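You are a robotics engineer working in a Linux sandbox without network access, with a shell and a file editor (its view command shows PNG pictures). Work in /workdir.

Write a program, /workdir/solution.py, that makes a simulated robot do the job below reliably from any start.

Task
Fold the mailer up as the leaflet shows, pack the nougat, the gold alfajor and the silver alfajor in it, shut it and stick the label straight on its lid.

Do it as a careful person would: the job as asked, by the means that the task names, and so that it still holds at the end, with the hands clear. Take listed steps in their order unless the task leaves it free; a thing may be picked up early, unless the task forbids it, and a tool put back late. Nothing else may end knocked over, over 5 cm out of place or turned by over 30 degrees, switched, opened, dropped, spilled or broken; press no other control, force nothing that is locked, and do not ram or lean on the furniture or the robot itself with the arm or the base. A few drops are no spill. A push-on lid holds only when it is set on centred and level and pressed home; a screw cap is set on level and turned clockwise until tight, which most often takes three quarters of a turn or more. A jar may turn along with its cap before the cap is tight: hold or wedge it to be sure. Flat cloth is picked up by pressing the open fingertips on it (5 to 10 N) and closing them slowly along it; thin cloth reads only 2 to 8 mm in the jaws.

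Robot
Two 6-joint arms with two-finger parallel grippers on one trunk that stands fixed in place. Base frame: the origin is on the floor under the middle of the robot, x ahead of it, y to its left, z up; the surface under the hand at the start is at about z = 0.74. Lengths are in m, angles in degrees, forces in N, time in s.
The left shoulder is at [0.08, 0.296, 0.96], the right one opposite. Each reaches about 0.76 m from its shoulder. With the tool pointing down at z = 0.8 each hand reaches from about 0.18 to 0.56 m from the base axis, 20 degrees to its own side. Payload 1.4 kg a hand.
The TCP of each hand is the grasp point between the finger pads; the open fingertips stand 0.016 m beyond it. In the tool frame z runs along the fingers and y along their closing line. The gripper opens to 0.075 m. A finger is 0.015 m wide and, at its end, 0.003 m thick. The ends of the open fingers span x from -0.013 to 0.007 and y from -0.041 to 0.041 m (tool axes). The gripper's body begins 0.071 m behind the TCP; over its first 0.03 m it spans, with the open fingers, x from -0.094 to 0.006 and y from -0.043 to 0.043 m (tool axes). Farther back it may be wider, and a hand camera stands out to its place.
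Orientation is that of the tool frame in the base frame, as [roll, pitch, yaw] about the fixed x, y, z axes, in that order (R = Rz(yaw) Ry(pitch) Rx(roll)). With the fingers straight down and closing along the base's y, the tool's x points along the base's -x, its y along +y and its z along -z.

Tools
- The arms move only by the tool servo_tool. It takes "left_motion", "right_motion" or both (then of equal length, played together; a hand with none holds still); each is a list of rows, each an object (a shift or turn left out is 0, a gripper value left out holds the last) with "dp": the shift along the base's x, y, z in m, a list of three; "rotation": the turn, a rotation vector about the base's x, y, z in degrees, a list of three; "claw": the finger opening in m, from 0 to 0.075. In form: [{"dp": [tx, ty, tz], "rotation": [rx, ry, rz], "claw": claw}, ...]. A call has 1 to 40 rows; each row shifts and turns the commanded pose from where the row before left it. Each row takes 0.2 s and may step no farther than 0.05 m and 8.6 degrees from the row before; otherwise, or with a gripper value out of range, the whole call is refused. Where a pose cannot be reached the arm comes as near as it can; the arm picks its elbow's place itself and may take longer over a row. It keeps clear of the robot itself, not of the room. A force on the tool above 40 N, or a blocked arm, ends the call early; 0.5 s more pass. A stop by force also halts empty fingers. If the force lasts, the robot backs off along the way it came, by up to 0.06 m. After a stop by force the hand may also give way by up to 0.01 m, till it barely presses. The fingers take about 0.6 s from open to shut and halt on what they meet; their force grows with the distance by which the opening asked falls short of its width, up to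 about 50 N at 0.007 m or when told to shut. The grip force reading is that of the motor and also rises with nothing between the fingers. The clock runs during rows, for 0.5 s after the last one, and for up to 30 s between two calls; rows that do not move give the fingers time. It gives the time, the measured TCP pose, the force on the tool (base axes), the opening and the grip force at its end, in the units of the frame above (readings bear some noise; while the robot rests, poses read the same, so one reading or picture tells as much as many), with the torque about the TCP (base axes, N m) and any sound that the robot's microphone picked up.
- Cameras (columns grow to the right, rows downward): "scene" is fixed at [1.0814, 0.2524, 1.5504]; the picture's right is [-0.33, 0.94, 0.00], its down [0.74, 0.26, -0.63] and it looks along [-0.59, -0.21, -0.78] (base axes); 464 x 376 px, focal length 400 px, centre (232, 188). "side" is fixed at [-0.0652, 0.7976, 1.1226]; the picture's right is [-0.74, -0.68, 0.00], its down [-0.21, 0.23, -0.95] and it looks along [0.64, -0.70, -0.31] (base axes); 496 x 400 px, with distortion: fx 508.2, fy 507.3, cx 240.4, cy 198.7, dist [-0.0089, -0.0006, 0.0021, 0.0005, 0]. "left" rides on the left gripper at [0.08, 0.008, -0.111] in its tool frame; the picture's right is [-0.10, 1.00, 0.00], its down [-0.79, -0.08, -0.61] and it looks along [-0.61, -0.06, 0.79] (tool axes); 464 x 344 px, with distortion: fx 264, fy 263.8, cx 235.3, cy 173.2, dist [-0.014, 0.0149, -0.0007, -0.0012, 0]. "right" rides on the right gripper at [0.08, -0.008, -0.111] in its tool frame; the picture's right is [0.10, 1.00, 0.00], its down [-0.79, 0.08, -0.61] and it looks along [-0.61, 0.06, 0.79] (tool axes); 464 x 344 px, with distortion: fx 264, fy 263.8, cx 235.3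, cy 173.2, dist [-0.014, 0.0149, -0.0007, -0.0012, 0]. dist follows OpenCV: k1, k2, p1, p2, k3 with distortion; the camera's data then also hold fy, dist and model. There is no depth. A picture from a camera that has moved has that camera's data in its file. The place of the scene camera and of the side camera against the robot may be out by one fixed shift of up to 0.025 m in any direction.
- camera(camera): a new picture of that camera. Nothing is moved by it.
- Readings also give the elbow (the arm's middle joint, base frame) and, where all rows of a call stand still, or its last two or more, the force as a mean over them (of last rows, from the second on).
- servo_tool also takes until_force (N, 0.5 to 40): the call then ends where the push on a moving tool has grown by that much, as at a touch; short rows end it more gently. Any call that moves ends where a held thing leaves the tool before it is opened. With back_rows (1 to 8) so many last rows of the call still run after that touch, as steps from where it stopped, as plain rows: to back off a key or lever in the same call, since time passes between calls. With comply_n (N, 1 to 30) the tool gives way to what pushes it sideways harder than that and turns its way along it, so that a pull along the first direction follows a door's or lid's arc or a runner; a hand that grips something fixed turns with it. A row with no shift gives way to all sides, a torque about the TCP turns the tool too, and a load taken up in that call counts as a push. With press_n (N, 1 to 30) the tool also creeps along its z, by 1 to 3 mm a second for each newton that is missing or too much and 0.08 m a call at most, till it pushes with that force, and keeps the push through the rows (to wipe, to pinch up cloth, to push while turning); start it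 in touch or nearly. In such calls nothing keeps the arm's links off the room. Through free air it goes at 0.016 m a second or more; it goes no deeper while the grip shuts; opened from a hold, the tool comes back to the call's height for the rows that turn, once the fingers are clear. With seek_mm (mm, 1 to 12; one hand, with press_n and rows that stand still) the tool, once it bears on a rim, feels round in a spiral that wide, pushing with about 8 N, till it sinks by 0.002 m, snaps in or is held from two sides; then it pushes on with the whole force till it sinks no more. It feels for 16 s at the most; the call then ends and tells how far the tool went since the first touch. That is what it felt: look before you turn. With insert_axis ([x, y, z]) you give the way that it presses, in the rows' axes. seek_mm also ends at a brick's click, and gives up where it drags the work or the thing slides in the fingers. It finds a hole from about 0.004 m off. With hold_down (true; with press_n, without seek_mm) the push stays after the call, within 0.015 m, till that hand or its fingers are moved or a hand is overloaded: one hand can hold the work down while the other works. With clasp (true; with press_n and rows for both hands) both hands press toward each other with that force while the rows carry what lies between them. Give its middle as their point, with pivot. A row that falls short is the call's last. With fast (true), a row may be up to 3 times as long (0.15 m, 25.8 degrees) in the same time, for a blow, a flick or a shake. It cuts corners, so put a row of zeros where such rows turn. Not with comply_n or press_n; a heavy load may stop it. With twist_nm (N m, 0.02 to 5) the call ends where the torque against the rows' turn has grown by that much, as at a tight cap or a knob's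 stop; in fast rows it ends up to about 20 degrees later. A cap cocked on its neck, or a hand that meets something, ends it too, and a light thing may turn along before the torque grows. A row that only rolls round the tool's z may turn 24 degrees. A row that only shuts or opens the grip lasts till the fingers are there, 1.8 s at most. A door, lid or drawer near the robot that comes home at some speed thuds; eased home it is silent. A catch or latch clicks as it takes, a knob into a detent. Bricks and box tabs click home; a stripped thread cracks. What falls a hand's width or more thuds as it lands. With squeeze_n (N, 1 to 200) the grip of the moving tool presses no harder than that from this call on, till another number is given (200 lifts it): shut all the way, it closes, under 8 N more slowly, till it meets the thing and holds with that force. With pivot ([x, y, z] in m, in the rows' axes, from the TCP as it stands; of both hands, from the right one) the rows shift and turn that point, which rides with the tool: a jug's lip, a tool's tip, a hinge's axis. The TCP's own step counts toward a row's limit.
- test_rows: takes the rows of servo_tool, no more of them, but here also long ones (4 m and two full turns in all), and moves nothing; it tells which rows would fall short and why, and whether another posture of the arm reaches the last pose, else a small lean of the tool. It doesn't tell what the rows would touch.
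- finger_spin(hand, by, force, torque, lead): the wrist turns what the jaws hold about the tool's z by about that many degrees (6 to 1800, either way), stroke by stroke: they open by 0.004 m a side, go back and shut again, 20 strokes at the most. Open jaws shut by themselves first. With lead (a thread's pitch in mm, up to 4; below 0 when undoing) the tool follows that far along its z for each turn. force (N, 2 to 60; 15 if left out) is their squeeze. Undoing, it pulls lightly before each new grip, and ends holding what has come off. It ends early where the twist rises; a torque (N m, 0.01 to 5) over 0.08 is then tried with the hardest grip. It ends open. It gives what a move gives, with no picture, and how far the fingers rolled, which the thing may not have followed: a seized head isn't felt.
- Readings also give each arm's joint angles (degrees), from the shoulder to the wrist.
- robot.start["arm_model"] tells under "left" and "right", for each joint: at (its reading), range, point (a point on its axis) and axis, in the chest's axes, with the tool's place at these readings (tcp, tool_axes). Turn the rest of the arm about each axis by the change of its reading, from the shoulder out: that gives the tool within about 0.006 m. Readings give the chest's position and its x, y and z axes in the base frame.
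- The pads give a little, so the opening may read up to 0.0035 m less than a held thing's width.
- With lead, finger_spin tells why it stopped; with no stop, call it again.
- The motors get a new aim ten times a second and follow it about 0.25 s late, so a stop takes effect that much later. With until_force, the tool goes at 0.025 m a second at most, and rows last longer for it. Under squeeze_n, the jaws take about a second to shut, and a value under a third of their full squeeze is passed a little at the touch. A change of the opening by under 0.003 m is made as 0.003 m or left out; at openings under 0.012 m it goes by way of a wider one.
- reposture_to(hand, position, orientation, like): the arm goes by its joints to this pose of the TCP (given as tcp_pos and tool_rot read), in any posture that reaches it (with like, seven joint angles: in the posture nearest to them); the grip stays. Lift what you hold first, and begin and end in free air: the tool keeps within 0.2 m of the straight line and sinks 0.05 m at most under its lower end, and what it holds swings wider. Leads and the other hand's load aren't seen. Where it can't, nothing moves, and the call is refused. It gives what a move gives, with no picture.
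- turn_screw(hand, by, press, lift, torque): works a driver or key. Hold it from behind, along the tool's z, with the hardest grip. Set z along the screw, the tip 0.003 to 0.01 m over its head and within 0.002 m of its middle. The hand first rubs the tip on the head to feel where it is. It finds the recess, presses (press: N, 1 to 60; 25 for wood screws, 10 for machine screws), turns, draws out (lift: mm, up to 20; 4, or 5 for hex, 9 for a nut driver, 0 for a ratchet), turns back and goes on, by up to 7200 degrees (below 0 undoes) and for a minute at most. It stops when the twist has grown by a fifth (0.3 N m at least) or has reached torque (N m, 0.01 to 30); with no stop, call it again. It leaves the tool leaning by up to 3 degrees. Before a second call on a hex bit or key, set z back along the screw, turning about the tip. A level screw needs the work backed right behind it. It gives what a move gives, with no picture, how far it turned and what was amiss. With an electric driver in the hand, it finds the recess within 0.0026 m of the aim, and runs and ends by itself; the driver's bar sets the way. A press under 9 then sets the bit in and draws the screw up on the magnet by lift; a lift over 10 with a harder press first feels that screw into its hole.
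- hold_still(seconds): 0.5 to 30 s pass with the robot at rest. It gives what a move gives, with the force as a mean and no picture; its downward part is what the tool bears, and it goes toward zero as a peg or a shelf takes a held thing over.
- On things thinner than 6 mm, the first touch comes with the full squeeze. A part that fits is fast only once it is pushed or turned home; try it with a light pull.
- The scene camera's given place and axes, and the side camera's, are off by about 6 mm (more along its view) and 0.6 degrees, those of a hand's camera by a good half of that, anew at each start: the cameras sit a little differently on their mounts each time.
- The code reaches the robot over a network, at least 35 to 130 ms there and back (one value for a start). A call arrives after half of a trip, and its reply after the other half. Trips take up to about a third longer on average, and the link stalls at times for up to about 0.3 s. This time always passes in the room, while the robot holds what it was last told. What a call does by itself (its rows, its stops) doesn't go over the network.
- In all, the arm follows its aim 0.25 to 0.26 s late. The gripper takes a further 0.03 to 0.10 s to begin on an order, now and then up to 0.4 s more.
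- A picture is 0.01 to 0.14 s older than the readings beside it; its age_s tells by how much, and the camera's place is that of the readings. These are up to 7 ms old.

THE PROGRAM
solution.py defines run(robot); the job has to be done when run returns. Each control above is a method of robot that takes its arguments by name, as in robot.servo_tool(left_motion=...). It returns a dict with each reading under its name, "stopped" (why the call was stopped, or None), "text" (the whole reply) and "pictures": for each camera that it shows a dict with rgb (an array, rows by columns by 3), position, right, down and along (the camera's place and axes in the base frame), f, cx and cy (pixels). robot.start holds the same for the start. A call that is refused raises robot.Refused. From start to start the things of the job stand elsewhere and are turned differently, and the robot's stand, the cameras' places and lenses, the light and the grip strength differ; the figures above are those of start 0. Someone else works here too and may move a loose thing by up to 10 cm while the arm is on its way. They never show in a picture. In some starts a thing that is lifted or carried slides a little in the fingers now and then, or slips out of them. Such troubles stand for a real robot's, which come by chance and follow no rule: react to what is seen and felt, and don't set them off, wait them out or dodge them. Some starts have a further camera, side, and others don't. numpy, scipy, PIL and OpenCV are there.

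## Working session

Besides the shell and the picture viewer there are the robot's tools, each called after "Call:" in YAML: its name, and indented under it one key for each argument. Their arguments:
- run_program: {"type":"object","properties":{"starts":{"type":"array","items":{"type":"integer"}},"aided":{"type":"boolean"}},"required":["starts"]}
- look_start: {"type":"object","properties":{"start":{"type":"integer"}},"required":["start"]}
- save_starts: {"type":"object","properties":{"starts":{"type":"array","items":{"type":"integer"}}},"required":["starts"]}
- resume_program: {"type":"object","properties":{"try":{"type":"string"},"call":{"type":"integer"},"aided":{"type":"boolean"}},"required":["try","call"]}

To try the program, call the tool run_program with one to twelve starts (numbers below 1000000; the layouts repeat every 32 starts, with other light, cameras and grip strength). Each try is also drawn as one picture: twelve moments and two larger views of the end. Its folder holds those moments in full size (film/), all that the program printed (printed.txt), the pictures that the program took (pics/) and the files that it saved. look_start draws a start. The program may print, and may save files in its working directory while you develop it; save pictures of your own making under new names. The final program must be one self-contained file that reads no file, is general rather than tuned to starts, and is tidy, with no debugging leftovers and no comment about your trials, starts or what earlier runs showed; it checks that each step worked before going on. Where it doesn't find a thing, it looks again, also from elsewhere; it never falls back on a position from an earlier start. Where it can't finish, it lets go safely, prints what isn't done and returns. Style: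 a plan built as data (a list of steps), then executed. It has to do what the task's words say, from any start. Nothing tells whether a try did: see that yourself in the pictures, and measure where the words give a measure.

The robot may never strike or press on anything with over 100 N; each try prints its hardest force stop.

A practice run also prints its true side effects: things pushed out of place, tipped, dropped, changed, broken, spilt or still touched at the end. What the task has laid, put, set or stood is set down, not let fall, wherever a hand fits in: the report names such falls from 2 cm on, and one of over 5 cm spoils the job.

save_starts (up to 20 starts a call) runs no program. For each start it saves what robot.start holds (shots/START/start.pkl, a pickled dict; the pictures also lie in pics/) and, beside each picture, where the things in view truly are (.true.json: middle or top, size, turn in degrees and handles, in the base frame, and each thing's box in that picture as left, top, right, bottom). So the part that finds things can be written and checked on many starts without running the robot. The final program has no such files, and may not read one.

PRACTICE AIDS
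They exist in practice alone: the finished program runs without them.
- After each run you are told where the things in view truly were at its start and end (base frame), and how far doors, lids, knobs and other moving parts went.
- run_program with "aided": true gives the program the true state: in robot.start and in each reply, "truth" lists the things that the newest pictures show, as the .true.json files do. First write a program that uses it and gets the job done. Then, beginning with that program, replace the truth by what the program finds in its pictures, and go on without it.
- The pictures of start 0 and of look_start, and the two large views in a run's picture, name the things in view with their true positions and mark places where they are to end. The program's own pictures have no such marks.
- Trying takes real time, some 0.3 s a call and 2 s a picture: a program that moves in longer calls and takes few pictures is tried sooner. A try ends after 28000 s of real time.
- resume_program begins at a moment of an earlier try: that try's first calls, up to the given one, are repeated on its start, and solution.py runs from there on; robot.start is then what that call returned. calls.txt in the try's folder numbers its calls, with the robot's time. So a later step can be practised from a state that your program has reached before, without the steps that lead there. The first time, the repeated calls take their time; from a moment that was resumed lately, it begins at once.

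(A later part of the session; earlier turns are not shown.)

```bash
cd /workdir; cat src/h_fold.py
```

```text
# ---------------------------------------------------------------- holding the mailer

NO_FORCE = np.zeros(3)
TILT = 10.0


def tool_at(point, axes, spot):
    """The pose that puts a spot of the tool at a point."""
    return pose(point - turned(axes, spot), axes)


def section(height):
    """The corners of the shut fingers' cross section at that height over their tips."""
    heights, *sizes = np.array(FINGER_SECTIONS)[::-1].T
    back, front, thick = (np.interp(TIP - height, heights, size) for size in sizes)
    return np.array(box_corners((back, front), (-thick, thick), (TIP - height,)))


def foremost(axes, direction, corners=section(0)):
    """The spot of the shut fingertips that stands out most in a direction."""
    reach = turned(np.swapaxes(axes, -1, -2), direction) @ corners.T
    weight = np.exp((reach - reach.max(-1, keepdims=True)) / 0.0005)
    return weight @ corners / weight.sum(-1, keepdims=True)


def on_panel(mailer, panel, u, v, w=0.0):
    return apply(mailer.poses()[INDEX[panel]], np.stack(np.broadcast_arrays(u, v, w), -1))


def scaled(amount, direction):
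    return np.asarray(amount)[..., None] * direction


def stop_of(script, phase, hand):
    return next(moment.stops[hand] for moment in reversed(script) if moment.phase == phase and hand in moment.stops)


class Press:
    """Holds a flat panel down with the shut fingertips."""

    def __init__(self, panel, us, vs):
        self.panel, self.us, self.vs = panel, us, vs

    def ranges(self, hand):
        return {"hold u": self.us, "hold v": self.vs, "hold heading": (-140, 140), "hold pitch": (-10, 10, 50), "hold roll": (-35, 0, 35)}

    def script(self, job, p, hand):
        """Where the hand starts, and the moments up to the hold."""
        mailer = job.mailer
        axes = facing(yaw_of(mailer.frame) + p["hold heading"], p["hold pitch"], p["hold roll"])
        point = on_panel(mailer, self.panel, p["hold u"], p["hold v"], CARD / 2)
        down = Stop(tool_at(point, axes, foremost(axes, -EZ)), 0.0, -10 * EZ)
        return down.but(EZ * 0.04, force=NO_FORCE), [Moment("hold", mailer, {hand: down})]

    def take(self, job, script, hand):
        down = stop_of(script, "hold", hand)
        job.rig.move({hand: down.but(EZ * 0.006, force=NO_FORCE)}, 0.08)
        job.rig.move({hand: [down.but(force=NO_FORCE), down]}, 0.03)

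    def leave(self, job, script, hand):
        down = stop_of(script, "hold", hand).but(force=NO_FORCE)
        job.rig.move({hand: [down, down.but(EZ * 0.01), down.but(EZ * 0.04)]}, 0.08)


class Slide:
    """Drags the flat blank under the open fingertips until its front wall juts out over the table's edge."""

    tries = 4

    def done(self, job):
        return job.overhang() > 0.018

    def ways(self, job):
        return [(hand,) for hand in sorted(job.rig.hands.values(), key=lambda hand: -hand.side * job.mailer.frame[1, 3])]

    def ranges(self, job, hand):
        return {"heading": (-130, 130), "pitch": (0, 10, 45), "u": (-0.01, 0.02, 0.02)}

    def script(self, job, p, hand):
        mailer, goal = job.mailer, job.place_for_blank()
        axes = facing(yaw_of(mailer.frame) + p["heading"], p["pitch"])
        down = Stop(tool_at(on_panel(mailer, "base", p["u"], 0, CARD / 2), axes, vec(0.007, 0, TIP)), 0.05, -5 * EZ)
        there = down.carried(goal @ inv(mailer.frame)).but(-EX * 0.012, force=-5 * EZ - 3 * EX)
        return [Moment("start", mailer, {hand: down.but(EZ * 0.04, force=NO_FORCE)}), Moment("down", mailer, {hand: down.but(EZ * 0.005, force=NO_FORCE)}),
                Moment("press", mailer, {hand: down.but(force=NO_FORCE)}), Moment("press", mailer, {hand: down}),
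                Moment("drag", mailer, {hand: down.but(-EX * 0.005, force=there.force)}),
                Moment("drag", Mailer(goal), {hand: there}), Moment("up", Mailer(goal), {hand: there.but(force=NO_FORCE)}),
                Moment("up", Mailer(goal), {hand: there.but(EZ * 0.06, force=NO_FORCE)})]

    def run(self, job, script, hand):
        script = script()
        job.play(script, "down", 0.08)
        job.play(script, "press", 0.03)
        job.play(script, "drag", 0.03)
        job.mailer = job.mailer.moved(hand.tool() @ inv(stop_of(script, "press", hand).tool))
        job.mailer.frame = pose((*job.mailer.frame[:2, 3], TABLE + CARD / 2), rot(EZ, yaw_of(job.mailer.frame)))
        job.play(script, "up", 0.08)
        job.look(shift=0.02, turn=5, reach=40)


# ---------------------------------------------------------------- folding

FULL_FOLD = 141.0
DWELL = 7.0


def set_after(peak):
    """The angle that a crease keeps after it was held at the peak."""
    return 0.63 * (peak - 10)


def outward(panel):
    return np.array(PANELS[panel][2] + (0,), float)


def hands_for(job, name):
    """The named hand, or both with the nearer one first."""
    hands = job.rig.hands
    return [hands[name]] if name else sorted(hands.values(), key=lambda hand: -hand.side * job.mailer.frame[1, 3])


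def crease_heading(panel, flip):
    """The heading along a crease of the flat blank, with the panel on the hand's left (flip 1) or right."""
    out = outward(panel)
    return wrap(math.degrees(math.atan2(out[1], out[0])) - 90 * flip)


def flips(job, hand, panel):
    """The flips that the hand's wrist can turn to, the easier one first."""
    turn = {flip: abs(wrap(yaw_of(job.mailer.frame) + crease_heading(panel, flip) - bearing(hand, job.mailer.frame[:3, 3]))) for flip in (1, -1)}
    return sorted((flip for flip in turn if turn[flip] < 130), key=turn.get)


def length_of(panel):
    """How far a panel reaches from its crease, without its tabs."""
    return (OUTLINES[INDEX[panel]] - CREASE_POINT[INDEX[panel]]).dot(outward(panel)).max() - 0.004 * panel.endswith("inner")


class Pry:
    """Raises a panel off the table with one hand: a fingertip presses at the crease,
    the other finger's pad grips the panel's edge, and the hand rolls over. Part of the bend stays."""

    SQUEEZE, PRESS, tries = 7.0, 12.0, 8

    def __init__(self, panel, hand, along, rolls, enough):
        self.panel, self.hand, self.along, self.rolls, self.enough = panel, hand, along, rolls, enough
        self.slips = 0

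    def done(self, job):
        return job.mailer[self.panel] > self.enough

    def ways(self, job):
        return [(hand, flip, roll) for roll in self.rolls for hand in hands_for(job, self.hand) for flip in flips(job, hand, self.panel)]

    def ranges(self, job, *way):
        return {"side": (-1, 1), "along": self.along, "pitch": (-12, 2, 14), "end pitch": (-25, 2, 40)}

    def script(self, job, p, hand, flip, roll):
        mailer, out, i = job.mailer, outward(self.panel), INDEX[self.panel]
        frame, begin = mailer.frame[:3, :3], max(mailer[self.panel], 0)
        reach = length_of(self.panel) * math.cos(math.radians(begin))
        opening = min(0.075, reach + 0.009)
        spare = float(np.clip(opening - reach, 0.0045, 0.007))
        tilt = math.degrees(CARD / opening) + (1.2, 2.0, 0.6)[self.slips % 3] if begin < 5 else 0.0
        along = p["along"] * (np.sign(p["side"]) if self.panel == "front" else 1)
        pivot = apply(mailer.frame, CREASE_POINT[i] + scaled(along, np.abs(np.cross(out, EZ))) + out * (reach + spare - opening) + EZ * CARD / 2)

        def stop(angle, claw):
            pitch = p["pitch"] + (p["end pitch"] - p["pitch"]) * max(0.0, angle - 12) / (roll - 12)
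            axes = frame @ rot(CREASE_AXIS[i], angle - tilt) @ facing(crease_heading(self.panel, flip), pitch)
            tip = np.stack(np.broadcast_arrays(np.clip(pitch * 0.002, -0.007, 0.007), -flip * claw / 2, TIP), -1)
            return Stop(tool_at(pivot, axes, tip), claw, -self.PRESS * EZ, ("all", "table"), tip)

        down, left = stop(0, opening), mailer.folded({self.panel: set_after(begin + roll)})
        off = stop(roll, opening).but(force=NO_FORCE)
        wide = stop(0, min(0.075, opening + 0.014 * (begin > 12))).but(force=NO_FORCE)
        return [Moment("start", mailer, {hand: wide.but(EZ * 0.045, touch=(self.panel,))}), Moment("near", mailer, {hand: wide.but(EZ * 0.007)}),
                Moment("press", mailer, {hand: down.but(force=NO_FORCE)}), Moment("press", mailer, {hand: down}),
                *(Moment("roll", mailer.folded({self.panel: begin + angle}), {hand: stop(angle, opening - spare - 0.002)}) for angle in np.linspace(0, roll, 6)[1:]),
                Moment("leave", left, {hand: off}), Moment("leave", left, {hand: off.but(EZ * 0.012)}),
                Moment("leave", left, {hand: stop(roll / 2, opening).but(EZ * 0.05, force=NO_FORCE)})]

    def run(self, job, script, hand, flip, roll):
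        script, rig = script(), job.rig
        opening = stop_of(script, "press", hand).claw
        empty = opening - 0.021
        job.play(script, "near", 0.08)
        rig.settle([hand], 0.001, 2)
        job.play(script, "press", 0.03)
        rig.grip(hand, empty, squeeze_n=self.SQUEEZE)
        trace("  opening", hand.opening, opening)  #dev
        self.slips += 1
        if hand.opening > empty + 0.003:
            job.play(script, "roll", 0.08, jaws=False)
            if hand.opening > empty + 0.003:
                rig.wait(4.0)
                job.mailer, self.slips = script[-1].mailer, self.slips - 1
            trace("  opening", hand.opening)  #dev
            rig.grip(hand, opening, squeeze_n=200)
            job.play(script, "leave", 0.1)
        else:
            rig.move({hand: [hand.held().but(force=NO_FORCE), script[0].stops[hand]]}, 0.08, squeeze_n=200)
        job.look({self.panel: range(0, 50, 8)}, shift=0.01)


def pinching(shape, panel, u, v, aim, flip):
    """The tool's pose with the fingers on either face of a panel. Their tips are at (u, v) of the blank, and they point along aim in it."""
    axes = rot(EZ, aim) @ np.array([flip * EY, flip * EZ, EX]).T
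    return shape.poses()[INDEX[panel]] @ tool_at(np.stack(np.broadcast_arrays(u, v, 0.0), -1), axes, EZ * TIP)


def shapes_between(one, other, step=22.0):
    count = max(1, math.ceil(np.abs(other.angles - one.angles).sum() / step))
    return [Mailer(one.frame, one.angles + (other.angles - one.angles) * k / count) for k in range(1, count + 1)]


class Carry:
    """Pinches a raised panel and carries it round until the creases have the angles of the peak, then eases it back.
    The other hand holds the mailer, or else this one presses it down."""

    MARGIN, tries = 0.009, 3

    def __init__(self, panel, hand, spot, aims, lags, peak, enough, holds=None, keep=False):
        self.panel, self.hand, self.spot, self.aims, self.lags, self.keep = panel, hand, spot, aims, lags, keep
        self.peak, self.holds, self.enough, self.crease = peak, holds, enough, next(iter(peak))

    def done(self, job):
        return job.mailer[self.crease] > self.enough

    def ways(self, job):
        return [(hand, flip, lag) for lag in self.lags for hand in hands_for(job, self.hand) for flip in (1, -1)]

    def ranges(self, job, hand, flip, lag):
        return {"u": self.spot[0], "v": self.spot[1], "aim": self.aims, **(self.holds.ranges(job.other(hand)) if self.holds else {})}

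    def rest(self, mailer):
        return mailer.folded({name: max(set_after(angle), mailer[name]) for name, angle in self.peak.items()})

    def script(self, job, p, hand, flip, lag):
        mailer, rest, i = job.mailer, self.rest(job.mailer), INDEX[self.panel]
        taken, peak = mailer.folded({self.panel: mailer[self.panel] + lag}), mailer.folded(self.peak)
        radius = (np.stack(np.broadcast_arrays(p["u"], p["v"], 0.0), -1) - CREASE_POINT[i]) @ outward(self.panel)
        force = NO_FORCE if self.holds else -6 * EZ
        hinge = INDEX[self.crease]
        anchor, axis = apply(mailer.poses()[hinge], CREASE_POINT[hinge]), mailer.poses()[hinge, :3, :3] @ CREASE_AXIS[hinge]

        def grip(shape):
            tool = pinching(shape, self.panel, p["u"], p["v"], p["aim"], flip)
            foot = anchor + scaled((tool[..., :3, 3] - anchor) @ axis, axis)
            return Stop(tool, 0.0, force, (self.panel,), turned(np.swapaxes(tool[..., :3, :3], -1, -2), foot - tool[..., :3, 3]))

        near, far = radius * math.sin(math.radians(lag)), length_of(self.panel) * math.sin(math.radians(lag))
        around = grip(taken).but(scaled((near + far) / -2, taken.poses()[i, :3, 2]), claw=far - near + 2 * self.MARGIN + CARD, force=NO_FORCE)
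        loose = grip(rest).but(claw=2 * self.MARGIN, force=NO_FORCE)
        clear = length_of(self.panel) - radius + 0.012 if self.lags[0] else 0.045
        start, hold = {hand: around.back(clear)}, []
        if self.holds:
            start[job.other(hand)], hold = self.holds.script(job, p, job.other(hand))
        there = [Moment("start", mailer, start), *hold, Moment("around", mailer, {hand: around}),
                 Moment("shut", taken, {hand: grip(taken).but(force=NO_FORCE)}), Moment("fold", taken, {hand: grip(taken)}),
                 *(Moment("fold", shape, {hand: grip(shape)}) for shape in shapes_between(taken, peak))]
        if self.keep:
            return there + [Moment("keep", peak, {hand: grip(peak).but(force=-10 * EZ)})]
        return there + [*(Moment("ease", shape, {hand: grip(shape)}) for shape in shapes_between(peak, rest, 35)),
                        Moment("ease", rest, {hand: loose.but(claw=0.0)}), Moment("leave", rest, {hand: loose}), Moment("leave", rest, {hand: loose.back(clear)})]

    def run(self, job, script, hand, flip, lag):
        script, rig = script(), job.rig
        if self.holds:
            self.holds.take(job, script, job.other(hand))
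        job.play(script, "around", 0.06)
        job.play(script, "shut", 0.02)
        rig.grip(hand, 0.0)
        trace("  opening", hand.opening)  #dev
        caught = 0.001 < hand.opening < 0.005
        if not caught:
            rig.move({hand: [stop_of(script, "around", hand), script[0].stops[hand]]}, 0.08)
        elif self.keep:
            job.play(script, "fold", 0.08)
            job.play(script, "keep", 0.05)
            job.kept.append(hand)
        else:
            job.play(script, "fold", 0.08)
            rig.wait(DWELL)
            show_move(job, "dwell", [hand])  #dev
            job.play(script, "ease", 0.1)
            rig.grip(hand, 2 * self.MARGIN)
            job.play(script, "leave", 0.08)
        if caught:
            job.mailer = script[-1].mailer
        if self.holds:
            self.holds.leave(job, script, job.other(hand))
        job.look({name: () if caught else range(0, 100, 10) for name in self.peak}, shift=0.015, turn=4, reach=32)


class Roll:
    """Rolls a side strip over the ears. The hand that keeps hold tips the mailer so that a fingertip gets under the strip.
    With the jaws open, one tip then backs the outer wall and the other takes the inner wall round. The jaws bring the tabs
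    over their slots, and the gripper's body presses on the wall till they click home."""

    tries = 3

    def __init__(self, side):
        self.side, self.s, self.clicked = side, SIDES[side], False
        self.parts = tuple(f"{side} {part}" for part in ("outer", "top", "inner", "front ear", "back ear"))

    def done(self, job):
        return self.clicked

    def ways(self, job):
        return [(job.rig.hands[self.side], tilt) for tilt in ((22, 30, 14) if job.mailer[self.parts[0]] < 30 else (0,))]

    def ranges(self, job, hand, tilt):
        return {"low u": (-0.012, 0.01, 0.025), "u": (0.025, 0.03, 0.032), "low pitch": (0, 25, 50), "pitch": (42, 45, 47),
                "low roll": (35, 48, 60), "roll": (30, 45, 50)}

    def script(self, job, p, hand, tilt):
        mailer, s, keeper = job.mailer, self.s, job.other(hand)
        outer, top, inner, *ears = self.parts
        opposite = keeper.name + " outer"

        def section_of(shape, panel, v, w):
            """A point of the strip: how far inside the outer wall's crease, and how high."""
            _, v, z = apply(inv(mailer.frame), shape.point(panel, 0, s * v, w))
            return vec(HALF_WIDTH - s * v, z)

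        def stop(backing, folding, force=(0, 0), low=""):
            """From the places of both fingertips, in the same terms."""
            (a, z), (across, up) = np.moveaxis((backing + folding) / 2, -1, 0), np.moveaxis(folding - backing, -1, 0)
            axes = rot(EX, -s * np.degrees(np.arctan2(up, across))) @ facing(0, p[low + "pitch"])
            point = np.stack(np.broadcast_arrays(p[low + "u"], s * (HALF_WIDTH - a), z), -1)
            return Stop(mailer.frame @ tool_at(point, axes, vec(0.004, 0, TIP)), np.hypot(across, up),
                        mailer.frame[:3, :3] @ vec(0, -s * force[0], force[1]), self.parts)

        def shape(wall, fold=0):
            return mailer.folded({outer: wall, top: max(mailer[top], min(fold, 90)), inner: max(mailer[inner], fold - 90),
                                  **{ear: max(mailer[ear], wall) for ear in ears}})

        def slant(degrees):
            return np.stack([np.cos(np.radians(degrees)), np.sin(np.radians(degrees))], -1)

        def tipped(phase, wall, angle, v, w):
            """The mailer tipped about its opposite crease, with the shut fingers beside a point of the strip."""
            motion = turn_about(apply(mailer.frame, CREASE_POINT[INDEX[opposite]]), mailer.frame[:3, 0], s * angle)
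            state = shape(wall).folded({opposite: max(mailer[opposite], angle)}).moved(motion)
            tip = section_of(state, inner, v, w)
            return Moment(phase, state, {hand: stop(tip - 0.002 * slant(p["low roll"]), tip, low="low "), keeper: keeper.held().carried(motion)})

        def over(phase, fold, v, share, clear, force):
            """The folding tip on the inner wall, and the backing tip that far from the outer wall."""
            state, way = shape(90, fold), slant(p["roll"] * share)
            tip = section_of(state, inner, v, -0.0015)
            return Moment(phase, state, {hand: stop(tip - way * (tip[0] + clear) / way[..., :1], tip, force * slant(-fold))})

        begin = max(mailer[outer], 0)
        beside = tipped("tip", begin, tilt, 0.255, -0.015)
        upright, locked = shape(88), shape(90, 180).folded({"front": 90})
        tip = section_of(upright, inner, 0.205, -0.0015)
        shut = stop(vec(-0.0015, 0.034), vec(0.0083, 0.034)).but(claw=0.0)
        return [Moment("start", mailer, {hand: beside.stops[hand].but(touch=())}), beside, tipped("under", begin, tilt, 0.205, -0.022),
                tipped("under", begin, tilt, 0.198, -0.006), tipped("lift", max(begin, 25), tilt / 2, 0.2, -0.005),
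                tipped("lift", max(begin, 55), 0, 0.203, -0.004), Moment("push", upright, {hand: stop(tip - 0.05 * slant(p["roll"]), tip, (2, 0))}),
                over("roll", 45, 0.205, 0.85, 0.016, 3.5), over("roll", 90, 0.21, 0.5, 0.012, 3.5), over("roll", 115, 0.213, 0.3, 0.008, 3.0),
                over("roll", 140, 0.208, 0.1, 0.004, 2.0), over("close", 158, 0.199, 0, 0.002, 1.0), over("close", 178, 0.187, 0, 0.0015, 0),
                Moment("shut", locked, {hand: shut.but(EZ * 0.022)}), Moment("down", locked, {hand: shut}),
                Moment("leave", locked, {hand: shut.but(claw=0.026)}), Moment("leave", locked, {hand: shut.but(EZ * 0.055, claw=0.026)})]

    def run(self, job, script, hand, tilt):
        script, rig = script(), job.rig
        job.play(script, "tip under lift push roll", 0.06)
        save(job, "r" + self.side[0])  #dev
        for _ in range(4):
            job.play(script, "close shut", 0.02, squeeze_n=10)
            rig.grip(hand, 0.0, squeeze_n=4)
            show_move(job, "sq %.4f %.0f" % (hand.opening, hand.squeeze), [hand])  #dev
            if hand.opening < 0.007:
                break
            if hand.opening < 0.0108 and hand.squeeze < 15:
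                self.clicked = self.press_home(job, hand, stop_of(script, "down", hand).but(-EZ * 0.012, spot=(0.006, 0, -0.071)))
                if self.clicked:
                    break
            rig.insist({hand: Stop(hand.goal)}, 0.04, jaws=False)
            rig.insist({hand: stop_of(script, "roll", hand)}, 0.04)
        rig.insist({hand: Stop(hand.goal)}, 0.04, jaws=False)
        rig.grip(hand, 0.026, squeeze_n=200)
        job.play(script, "leave", 0.08)
        job.mailer = script[-1].mailer if self.clicked else job.mailer
        job.look(shift=0.01, turn=3, reach=24)

    def press_home(self, job, hand, down):
        """The ears give way only slowly, so the push is kept up till the click and for a while after it."""
        rig, clicks = job.rig, job.rig.clicks
        rig.insist({hand: down.but(force=-24 * EZ)}, 0.04, jaws=False)
        for _ in range(10):
            rig.wait(3.0)
            show_move(job, "press %.0f %s" % (hand.squeeze, hand.wrench[:3]), [hand])  #dev
            if rig.clicks > clicks:
                rig.wait(8.0)
                show_move(job, "home", [hand])  #dev
                return True
        return False


class Hold:
    """One hand keeps a flat panel pressed down."""

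    def __init__(self, side, press):
        self.side, self.press = side, press

    def done(self, job):
        return job.rig.hands[self.side] in job.kept

    def ways(self, job):
        return [(job.rig.hands[self.side],)]

    def ranges(self, job, hand):
        return self.press.ranges(hand)

    def script(self, job, p, hand):
        start, hold = self.press.script(job, p, hand)
        return [Moment("start", job.mailer, {hand: start}), *hold, Moment("later", job.mailer.folded({"back": 90}), hold[-1].stops)]

    def run(self, job, script, hand):
        self.press.take(job, script(), hand)
        job.kept.append(hand)


class Release:
    """A hand that has kept hold lets go."""

    def __init__(self, side):
        self.side = side

    def done(self, job):
        return job.rig.hands[self.side] not in job.kept

    def perform(self, job):
        hand, rig = job.rig.hands[self.side], job.rig
        job.kept.remove(hand)
        rig.move({hand: Stop(hand.goal)}, 0.05)
        rig.grip(hand, hand.opening + 0.016)
        rig.move({hand: Stop(hand.goal).but(EZ * 0.06)}, 0.08)
        show_move(job, "release", [hand])  #dev
        job.look({"back": range(50, 95, 8)})


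class Keep:
    """One hand pinches a finished side wall and keeps the mailer pressed down."""

    def __init__(self, side):
        self.side = side

    def done(self, job):
        return job.rig.hands[self.side] in job.kept

    def ways(self, job):
        return [(job.rig.hands[self.side],)]

    def ranges(self, job, hand):
        return {"u": (-0.025, -0.005, 0.015), "pitch": (10, 30, 50)}

    def script(self, job, p, hand):
        frame, axes = job.mailer.frame, facing(0, p["pitch"])
        point = np.stack(np.broadcast_arrays(p["u"], hand.side * (HALF_WIDTH - 0.0034), 0.042), -1)
        foot = turned(np.swapaxes(axes, -1, -2), -0.042 * EZ) + EZ * TIP
        around = Stop(frame @ tool_at(point, axes, EZ * TIP), 0.03, touch=Roll(self.side).parts, spot=foot)
        return [Moment("start", job.mailer, {hand: around.but(EZ * 0.055)}), Moment("around", job.mailer, {hand: around}),
                Moment("keep", job.mailer, {hand: around.but(claw=0.009, force=-10 * EZ)})]

    def run(self, job, script, hand):
        script = script()
        job.play(script, "around", 0.08)
        job.rig.grip(hand, 0.0)
        job.play(script, "keep", 0.05, jaws=False)
        job.kept.append(hand)
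```

```bash
cd /workdir; cat exp/steps.py exp/drive.py devhead.py exp/offline.py; cat exp/r9.py; cat mont.py
```

```text
def span(side,*values): return sorted(SIDES[side]*v for v in values)
ON_BASE=Press("base",(-0.03,0.04),(-0.2,0.2))
def front_ear(side): return Carry(side+" front ear",None,((-0.108,-0.102,-0.095),span(side,0.1,0.108,0.118)),span(side,-50,0,20),(0,25),{side+" front ear":FULL_FOLD},72,ON_BASE)
def back_ear(side): return [Pry(side+" back ear",None,(0.075,0.085,0.098),(56,46,38),40),
   Carry(side+" back ear",None,((0.075,0.088,0.105),span(side,0.095,0.1,0.105)),span(side,-135,-90,-45),(22,32),{side+" back ear":FULL_FOLD},72)]
def by_ear(side,peak,enough,keep): return Carry(side+" back ear",side,((0.085,0.095,0.105),span(side,0.098,0.103,0.11)),span(side,-150,-45),(0,),{"back":peak,side+" back ear":88},enough,keep=keep)
def steps(near,far): return [Slide(),
       Pry("front",None,(0.025,0.04,0.06),(48,40,32),33),
       Carry("front",None,((-0.1,-0.09,-0.08),(-0.06,0.06)),(-50,0,50),(22,32),{"front":FULL_FOLD},72),
       front_ear("left"),front_ear("right"),*back_ear(far),*back_ear(near),
       Hold(far,Press("base",(-0.04,0.03),span(far,0.14,0.22))),by_ear(near,62,22,False),by_ear(near,91,80,True),Release(far),Roll(far),Release(near),Keep(far),Roll(near),Release(far)
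       ]
def steps_of(job): return steps(*(("left","right") if job.mailer.frame[1,3]>0.0 else ("right","left")))
TRIES=1
TRIES=1

def run(robot):
    if FROM is None:
        rig=Rig(Counted(robot)); job=Job(rig); T=all_truth(rig.robot)
        job.mailer=calibrate(rig); true_fixtures(job,T); save(job,'0'); first=0
    else:
        job=load(robot,'/workdir/runs/%s_start%d/state_%s.pkl'%(FROM[0],start_number(),FROM[1])); first=int(FROM[1])
    job.edge=job.mailer.frame[0,3]-EDGES[start_number()%32] if not hasattr(job,'edge') else job.edge
    if not hasattr(job,'sides'): job.sides=('left','right') if job.mailer.frame[1,3]>0 else ('right','left')
    STEPS=steps(*job.sides)
    for k in range(first,min(UNTIL,len(STEPS))):
        try:
            for attempt in range(1 if isinstance(STEPS[k],Roll) else getattr(STEPS[k],'tries',TRIES)):
                if STEPS[k].done(job): break
                STEPS[k].perform(job) if hasattr(STEPS[k],'perform') else job.perform(STEPS[k])
            if not STEPS[k].done(job): raise Unfinished('not done')
        except Unfinished as e: print('UNFINISHED',k,e); break
        save(job,str(k+1))

EDGES=[.112,.112,.104,.1,.11,.132,.126,.18,.166,.166,.202,.146,.206,.118,.162,.116,.13,.148,.13,.1,.106,.148,.132,.134,.178,.152,.136,.138,.19,.13,.124,.142]

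# ---- development only
import pickle, os, time, json
np.set_printoptions(precision=4, suppress=True, linewidth=200)
T0 = time.time(); SPENT={'t':0}
def trace(*a):
    print(*a, flush=True)
class Counted:
    """robot proxy which counts the calls"""
    def __init__(self, robot, n=0):
        self.r, self.n, self.start, self.Refused, self.truth, self.sounds = robot, n, robot.start, robot.Refused, {}, []
        self.note(robot.start)
    def note(self, rep):
        for t in rep.get('truth', []) or []: self.truth[t['name']] = t
        self.fresh = {t['name']: t for t in rep.get('truth', []) or []}
    def __getattr__(self, k):
        if k.startswith('__'): raise AttributeError(k)
        def f(**kw):
            t=time.time(); rep = getattr(self.r, k)(**kw); self.n += 1; self.note(rep); e=SPENT.setdefault(k,[0,0,0,0]); e[0]+=1; e[1]+=time.time()-t; e[2]+=len(rep.get('pictures') or {}); e[3]+=rep.get('time',0) and rep['time']-SPENT['t']; SPENT['t']=rep.get('time',SPENT['t'])
            for line in rep['text'].split('\n'):
                if not line.startswith(('time', 'left_', 'right_', 'chest', 'left joints', 'right joints', 'taken', 'truth', 'stops so far')) and k != 'camera':
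                    trace('   [%d %s] %s' % (self.n, k, line[:220]))
            return rep
        return f
def save(obj, tag):
    while os.path.exists('state_%s.pkl' % tag): tag += 'x'
    rig = obj if isinstance(obj, Rig) else obj.rig
    r = rig.robot; rig.robot = None
    d = {'obj': obj, 'n': r.n, 'truth': r.truth}
    import copyreg, io
    class P(pickle.Pickler):
        def reducer_override(self, o):
            if type(o).__name__ in DEVCLASSES and not isinstance(o, type):
                return (getattr, (_Ref(type(o).__name__), 'blank'), o.__dict__)
            if isinstance(o, _Ref): return (__import__('operator').itemgetter(0), ([o],))
            return NotImplemented
        def persistent_id(self, o):
            return o.name if isinstance(o, _Ref) else None
    P(open('state_%s.pkl' % tag, 'wb')).dump(d); rig.robot = r
    trace('== saved', tag, 'call', r.n, 'sim %.0f' % rig.reply['time'], 'real %.0f' % (time.time() - T0), {k:np.round(v).astype(int).tolist() for k,v in SPENT.items() if k!='t'})
DEVCLASSES = ('Rig', 'Hand', 'Chain', 'Mailer', 'View', 'Job', 'Thing', 'Fit')
class _Ref:
    def __init__(self, name): self.name = name
    @property
    def blank(self): c = globals()[self.name]; return c.__new__(c)
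def load_state(path):
    class U(pickle.Unpickler):
        def persistent_load(self, name): return _Ref(name)
    return U(open(path, 'rb')).load()
def load(robot, path):
    d = load_state(path); obj = d['obj']; rig = obj if isinstance(obj, Rig) else obj.rig
    rig.robot = Counted(robot, d['n']); rig.robot.truth = {**d['truth'], **rig.robot.truth}
    for h in rig.hands.values():
        if not hasattr(h,'touch'): h.touch=()
        if not hasattr(h,'load'): h.load=np.r_[h.force,0,0,0]
    if getattr(obj,'kept',0) is None: obj.kept=[]
    if not hasattr(rig,'clicks'): rig.clicks=0
    return obj
def short(n):
    return ''.join({'left':'L','right':'R','front':'f','back':'b','outer':'o','inner':'i','top':'t','ear':'e','wall':'','lid':'lid','wing':'w','tuck':'','flap':'flap','mailer':''}.get(w,w) for w in n.split())
def angles(rig):
    T=rig.robot.fresh; m=T.get('mailer')
    return ' '.join('%s%.0f'%(short(k),t['now']) for k,t in sorted(T.items()) if 'now' in t and abs(t['now'])>=0.5)+(' M%s %.0f'%(m['centre'],m['yaw']+90) if m else '')
def tip_at(point, axes, at=(0, 0, 0.0146)):
    return pose(np.asarray(point) - axes @ np.asarray(at, float), axes)
TRUE_NAME={'front':'mailer front wall','back':'mailer back wall','lid':'mailer lid','flap':'mailer tuck flap'}
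for _s in SIDES: TRUE_NAME.update({f'{_s} front ear':f'mailer {_s} front ear',f'{_s} back ear':f'mailer {_s} back ear',f'{_s} outer':f'mailer {_s} outer wall',f'{_s} top':f'mailer {_s} wall top',f'{_s} inner':f'mailer {_s} inner wall',f'{_s} wing':f'mailer {_s} lid wing'})
def true_pose(m): return pose([*m['centre'][:2],0.7415],rot(EZ,m['yaw']+90))
def report(job,fit):
    T=job.rig.robot.fresh; M=job.mailer; out=''
    if 'mailer' in T and hasattr(job,'to_mine'):
        g=gap(job.to_mine@true_pose(T['mailer']),M.frame); out='err %.1f %.1f %.1f'%(g[0]*1e3,g[1]*1e3,math.degrees(g[5]))
    for n in NAMES[1:]:
        t=T.get(TRUE_NAME[n],{}).get('now')
        if abs(M[n])>1 or (t and abs(t)>1.5): out+=' %s %.0f/%s'%(short(TRUE_NAME[n]),M[n],'?' if t is None else '%.0f'%t)
    trace('  look',fit.agreement,out)
def show_plan(job,action,plans,cost,worst,p,way):
    trace('PLAN',type(action).__name__,getattr(action,'panel',''),[getattr(w,'name',w) for w in way],'cost %.2f worst %.2f'%(cost,worst),len(plans),' '.join('%s=%.3g'%kv for kv in p.items()),'call',getattr(job.rig.robot,'n',0))
    if worst>0.97:
        judge.verbose=max(0.7,worst-0.05); judge(action.script(job,p,*way),job.solids(),job.kept); judge.verbose=False
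def true_fixtures(job,T):
    job.to_mine=X=job.mailer.frame@inv(true_pose(T['mailer']))
    for n in ('label feeder','label','nougat','gold alfajor','silver alfajor'):
        if n in T: job.fixtures[n]=(X@pose(T[n]['centre'],rot(EZ,T[n]['yaw'])),np.array(T[n]['size'])/2)
def upgrade(rig):
    for h in rig.hands.values():
        c=Chain(rig.robot.start['arm_model'][h.name],np.array(rig.robot.start['chest position'])) if 'arm_model' in rig.robot.start else None
        if not hasattr(h,'force'): h.force=np.zeros(3)

def culprits(placed,around):
    out=[]
    for h,(c,touch) in placed.items():
        v={n:float(crowding(c,{n:b},touch+('table',)).max()) for n,b in around.items()}; v['table']=float(crowding(c,{},touch).max())
        n=max(v,key=v.get)
        if v[n]>0.6: out.append(h.name[0]+':'+n)
    return out
def show_move(job,phases,paths):
    trace('  %-7s'%phases,' '.join('%s off%s F%s'%(h.name[0],(gap(h.goal,h.tool())[:3]@job.mailer.frame[:3,:3]*1e3).round().astype(int),(h.push()@job.mailer.frame[:3,:3]).round(1)) for h in paths).replace('  ',' '),angles(job.rig))
def start_number():
    return int(os.getcwd().split('start')[-1])
def all_truth(robot):
    T={}
    import glob
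    for f in glob.glob('/workdir/shots/%d/pics/*.true.json'%(start_number()%32)):
        for t in json.load(open(f))['things']: T.setdefault(t['name'],t)
    T.update(robot.truth); return T
STEPWISE=False
exec(open('/workdir/dev.py').read()); exec(open('/workdir/exp/steps.py').read())
def fake_job(s,x=0.39):
    st=start_of(s); T=truth_of(s)
    class R: start=st; Refused=Exception
    rig=Rig(R()); job=Job(rig); job.mailer=Mailer(true_pose(T['mailer'])); true_fixtures(job,T)
    if x: job.mailer.frame[0,3]=x
    return job
def dry(job,first,last,STEPS=None):
    out=[]
    for k,a in enumerate((STEPS or steps_of(job))[:last]):
        if k==0: continue
        if isinstance(a,Release): job.kept.remove(job.rig.hands[a.side]); continue
        if k<first and isinstance(a,(Pry,Carry)) and not getattr(a,'keep',0):
            job.mailer=job.mailer.folded({a.panel:a.enough+4}) if isinstance(a,Pry) else a.rest(job.mailer); continue
        w=0
        for n in range(3):
            worst,p,way=job.plan(a); sc=a.script(job,p,*way); w=max(w,worst)
            for m in sc:
                if m.phase=='later': continue
                job.mailer=m.mailer
                for h,st in m.stops.items(): h.motor=h.solve(st.tool)[0]; h.goal=st.tool; h.claw=float(st.claw); h.load=st.load(); h.touch=st.touch
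            if getattr(a,'keep',0) or isinstance(a,(Keep,Hold)): job.kept.append(way[0])
            if a.done(job): break
        out.append((k,w,way[0].name[0]))
    return out
if __name__=='__main__':
  first,last=map(int,sys.argv[1].split(':'))
  for s in map(int,sys.argv[2:]):
    job=fake_job(s); print('start',s,job.mailer.frame[:2,3],round(yaw_of(job.mailer.frame)))
    dry(job,first,last)
def run(robot):
    job=load(robot,'/workdir/runs/050_start14/state_rl.pkl'); rig=job.rig; hand=rig.left; F=job.mailer.frame
    def say(t):
        z=inv(F)@hand.tool()
        trace(t,'open %.4f gf %.1f'%(hand.opening,hand.squeeze),'F',hand.push().round(1),'tip',apply(z,(0,0,TIP)).round(4),' '.join(w for w in angles(rig).split() if w[:2] in('Li','Lo','Lt') or w[0]=='f'))
    say('begin'); shut=hand.held()
    rig.grip(hand,0.0,squeeze_n=10); say('sq 10')
    for q in (20,30,45):
        rig.grip(hand,0.0,squeeze_n=q); say('sq %d'%q)
        for k in range(2):
            if hand.opening>0.0097: rig.wait(2); say('later')
        if hand.opening<0.0097: break
    rig.grip(hand,0.0,squeeze_n=4); say('sq 4')
    rig.insist({hand:shut.but(-EZ*0.012,force=-24*EZ,spot=(0.006,0,-0.071))},0.04,jaws=False); say('down')
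    for k in range(3): rig.wait(2); say('later')
    rig.insist({hand: Stop(hand.goal)}, 0.04, jaws=False)
    rig.grip(hand, 0.026, squeeze_n=200)
    rig.move({hand:shut.but(EZ*0.06,claw=0.026)},0.08); say('up')
    job.mailer=job.mailer.folded({"left outer":90,"left top":90,"left inner":90,"left front ear":90,"left back ear":90,"front":90})
    job.look(); save(job,'17')
import sys
from PIL import Image, ImageDraw
# mont.py out cols scale files...
out,cols,s=sys.argv[1],int(sys.argv[2]),float(sys.argv[3]); fs=sys.argv[4:]
ims=[Image.open(f).convert('RGB') for f in fs]
ims=[i.rotate(180) if f.endswith(('_left.png','_right.png')) else i for i,f in zip(ims,fs)]
w=int(max(i.width for i in ims)*s); h=int(max(i.height for i in ims)*s)
W=Image.new('RGB',(w*cols,h*((len(ims)+cols-1)//cols)))
for k,i in enumerate(ims):
    j=i.resize((int(i.width*s),int(i.height*s)),Image.BICUBIC); ImageDraw.Draw(j).text((3,3),fs[k].split('/')[-1],fill=(255,255,0))
    W.paste(j,(w*(k%cols),h*(k//cols)))
W.save(out)
```

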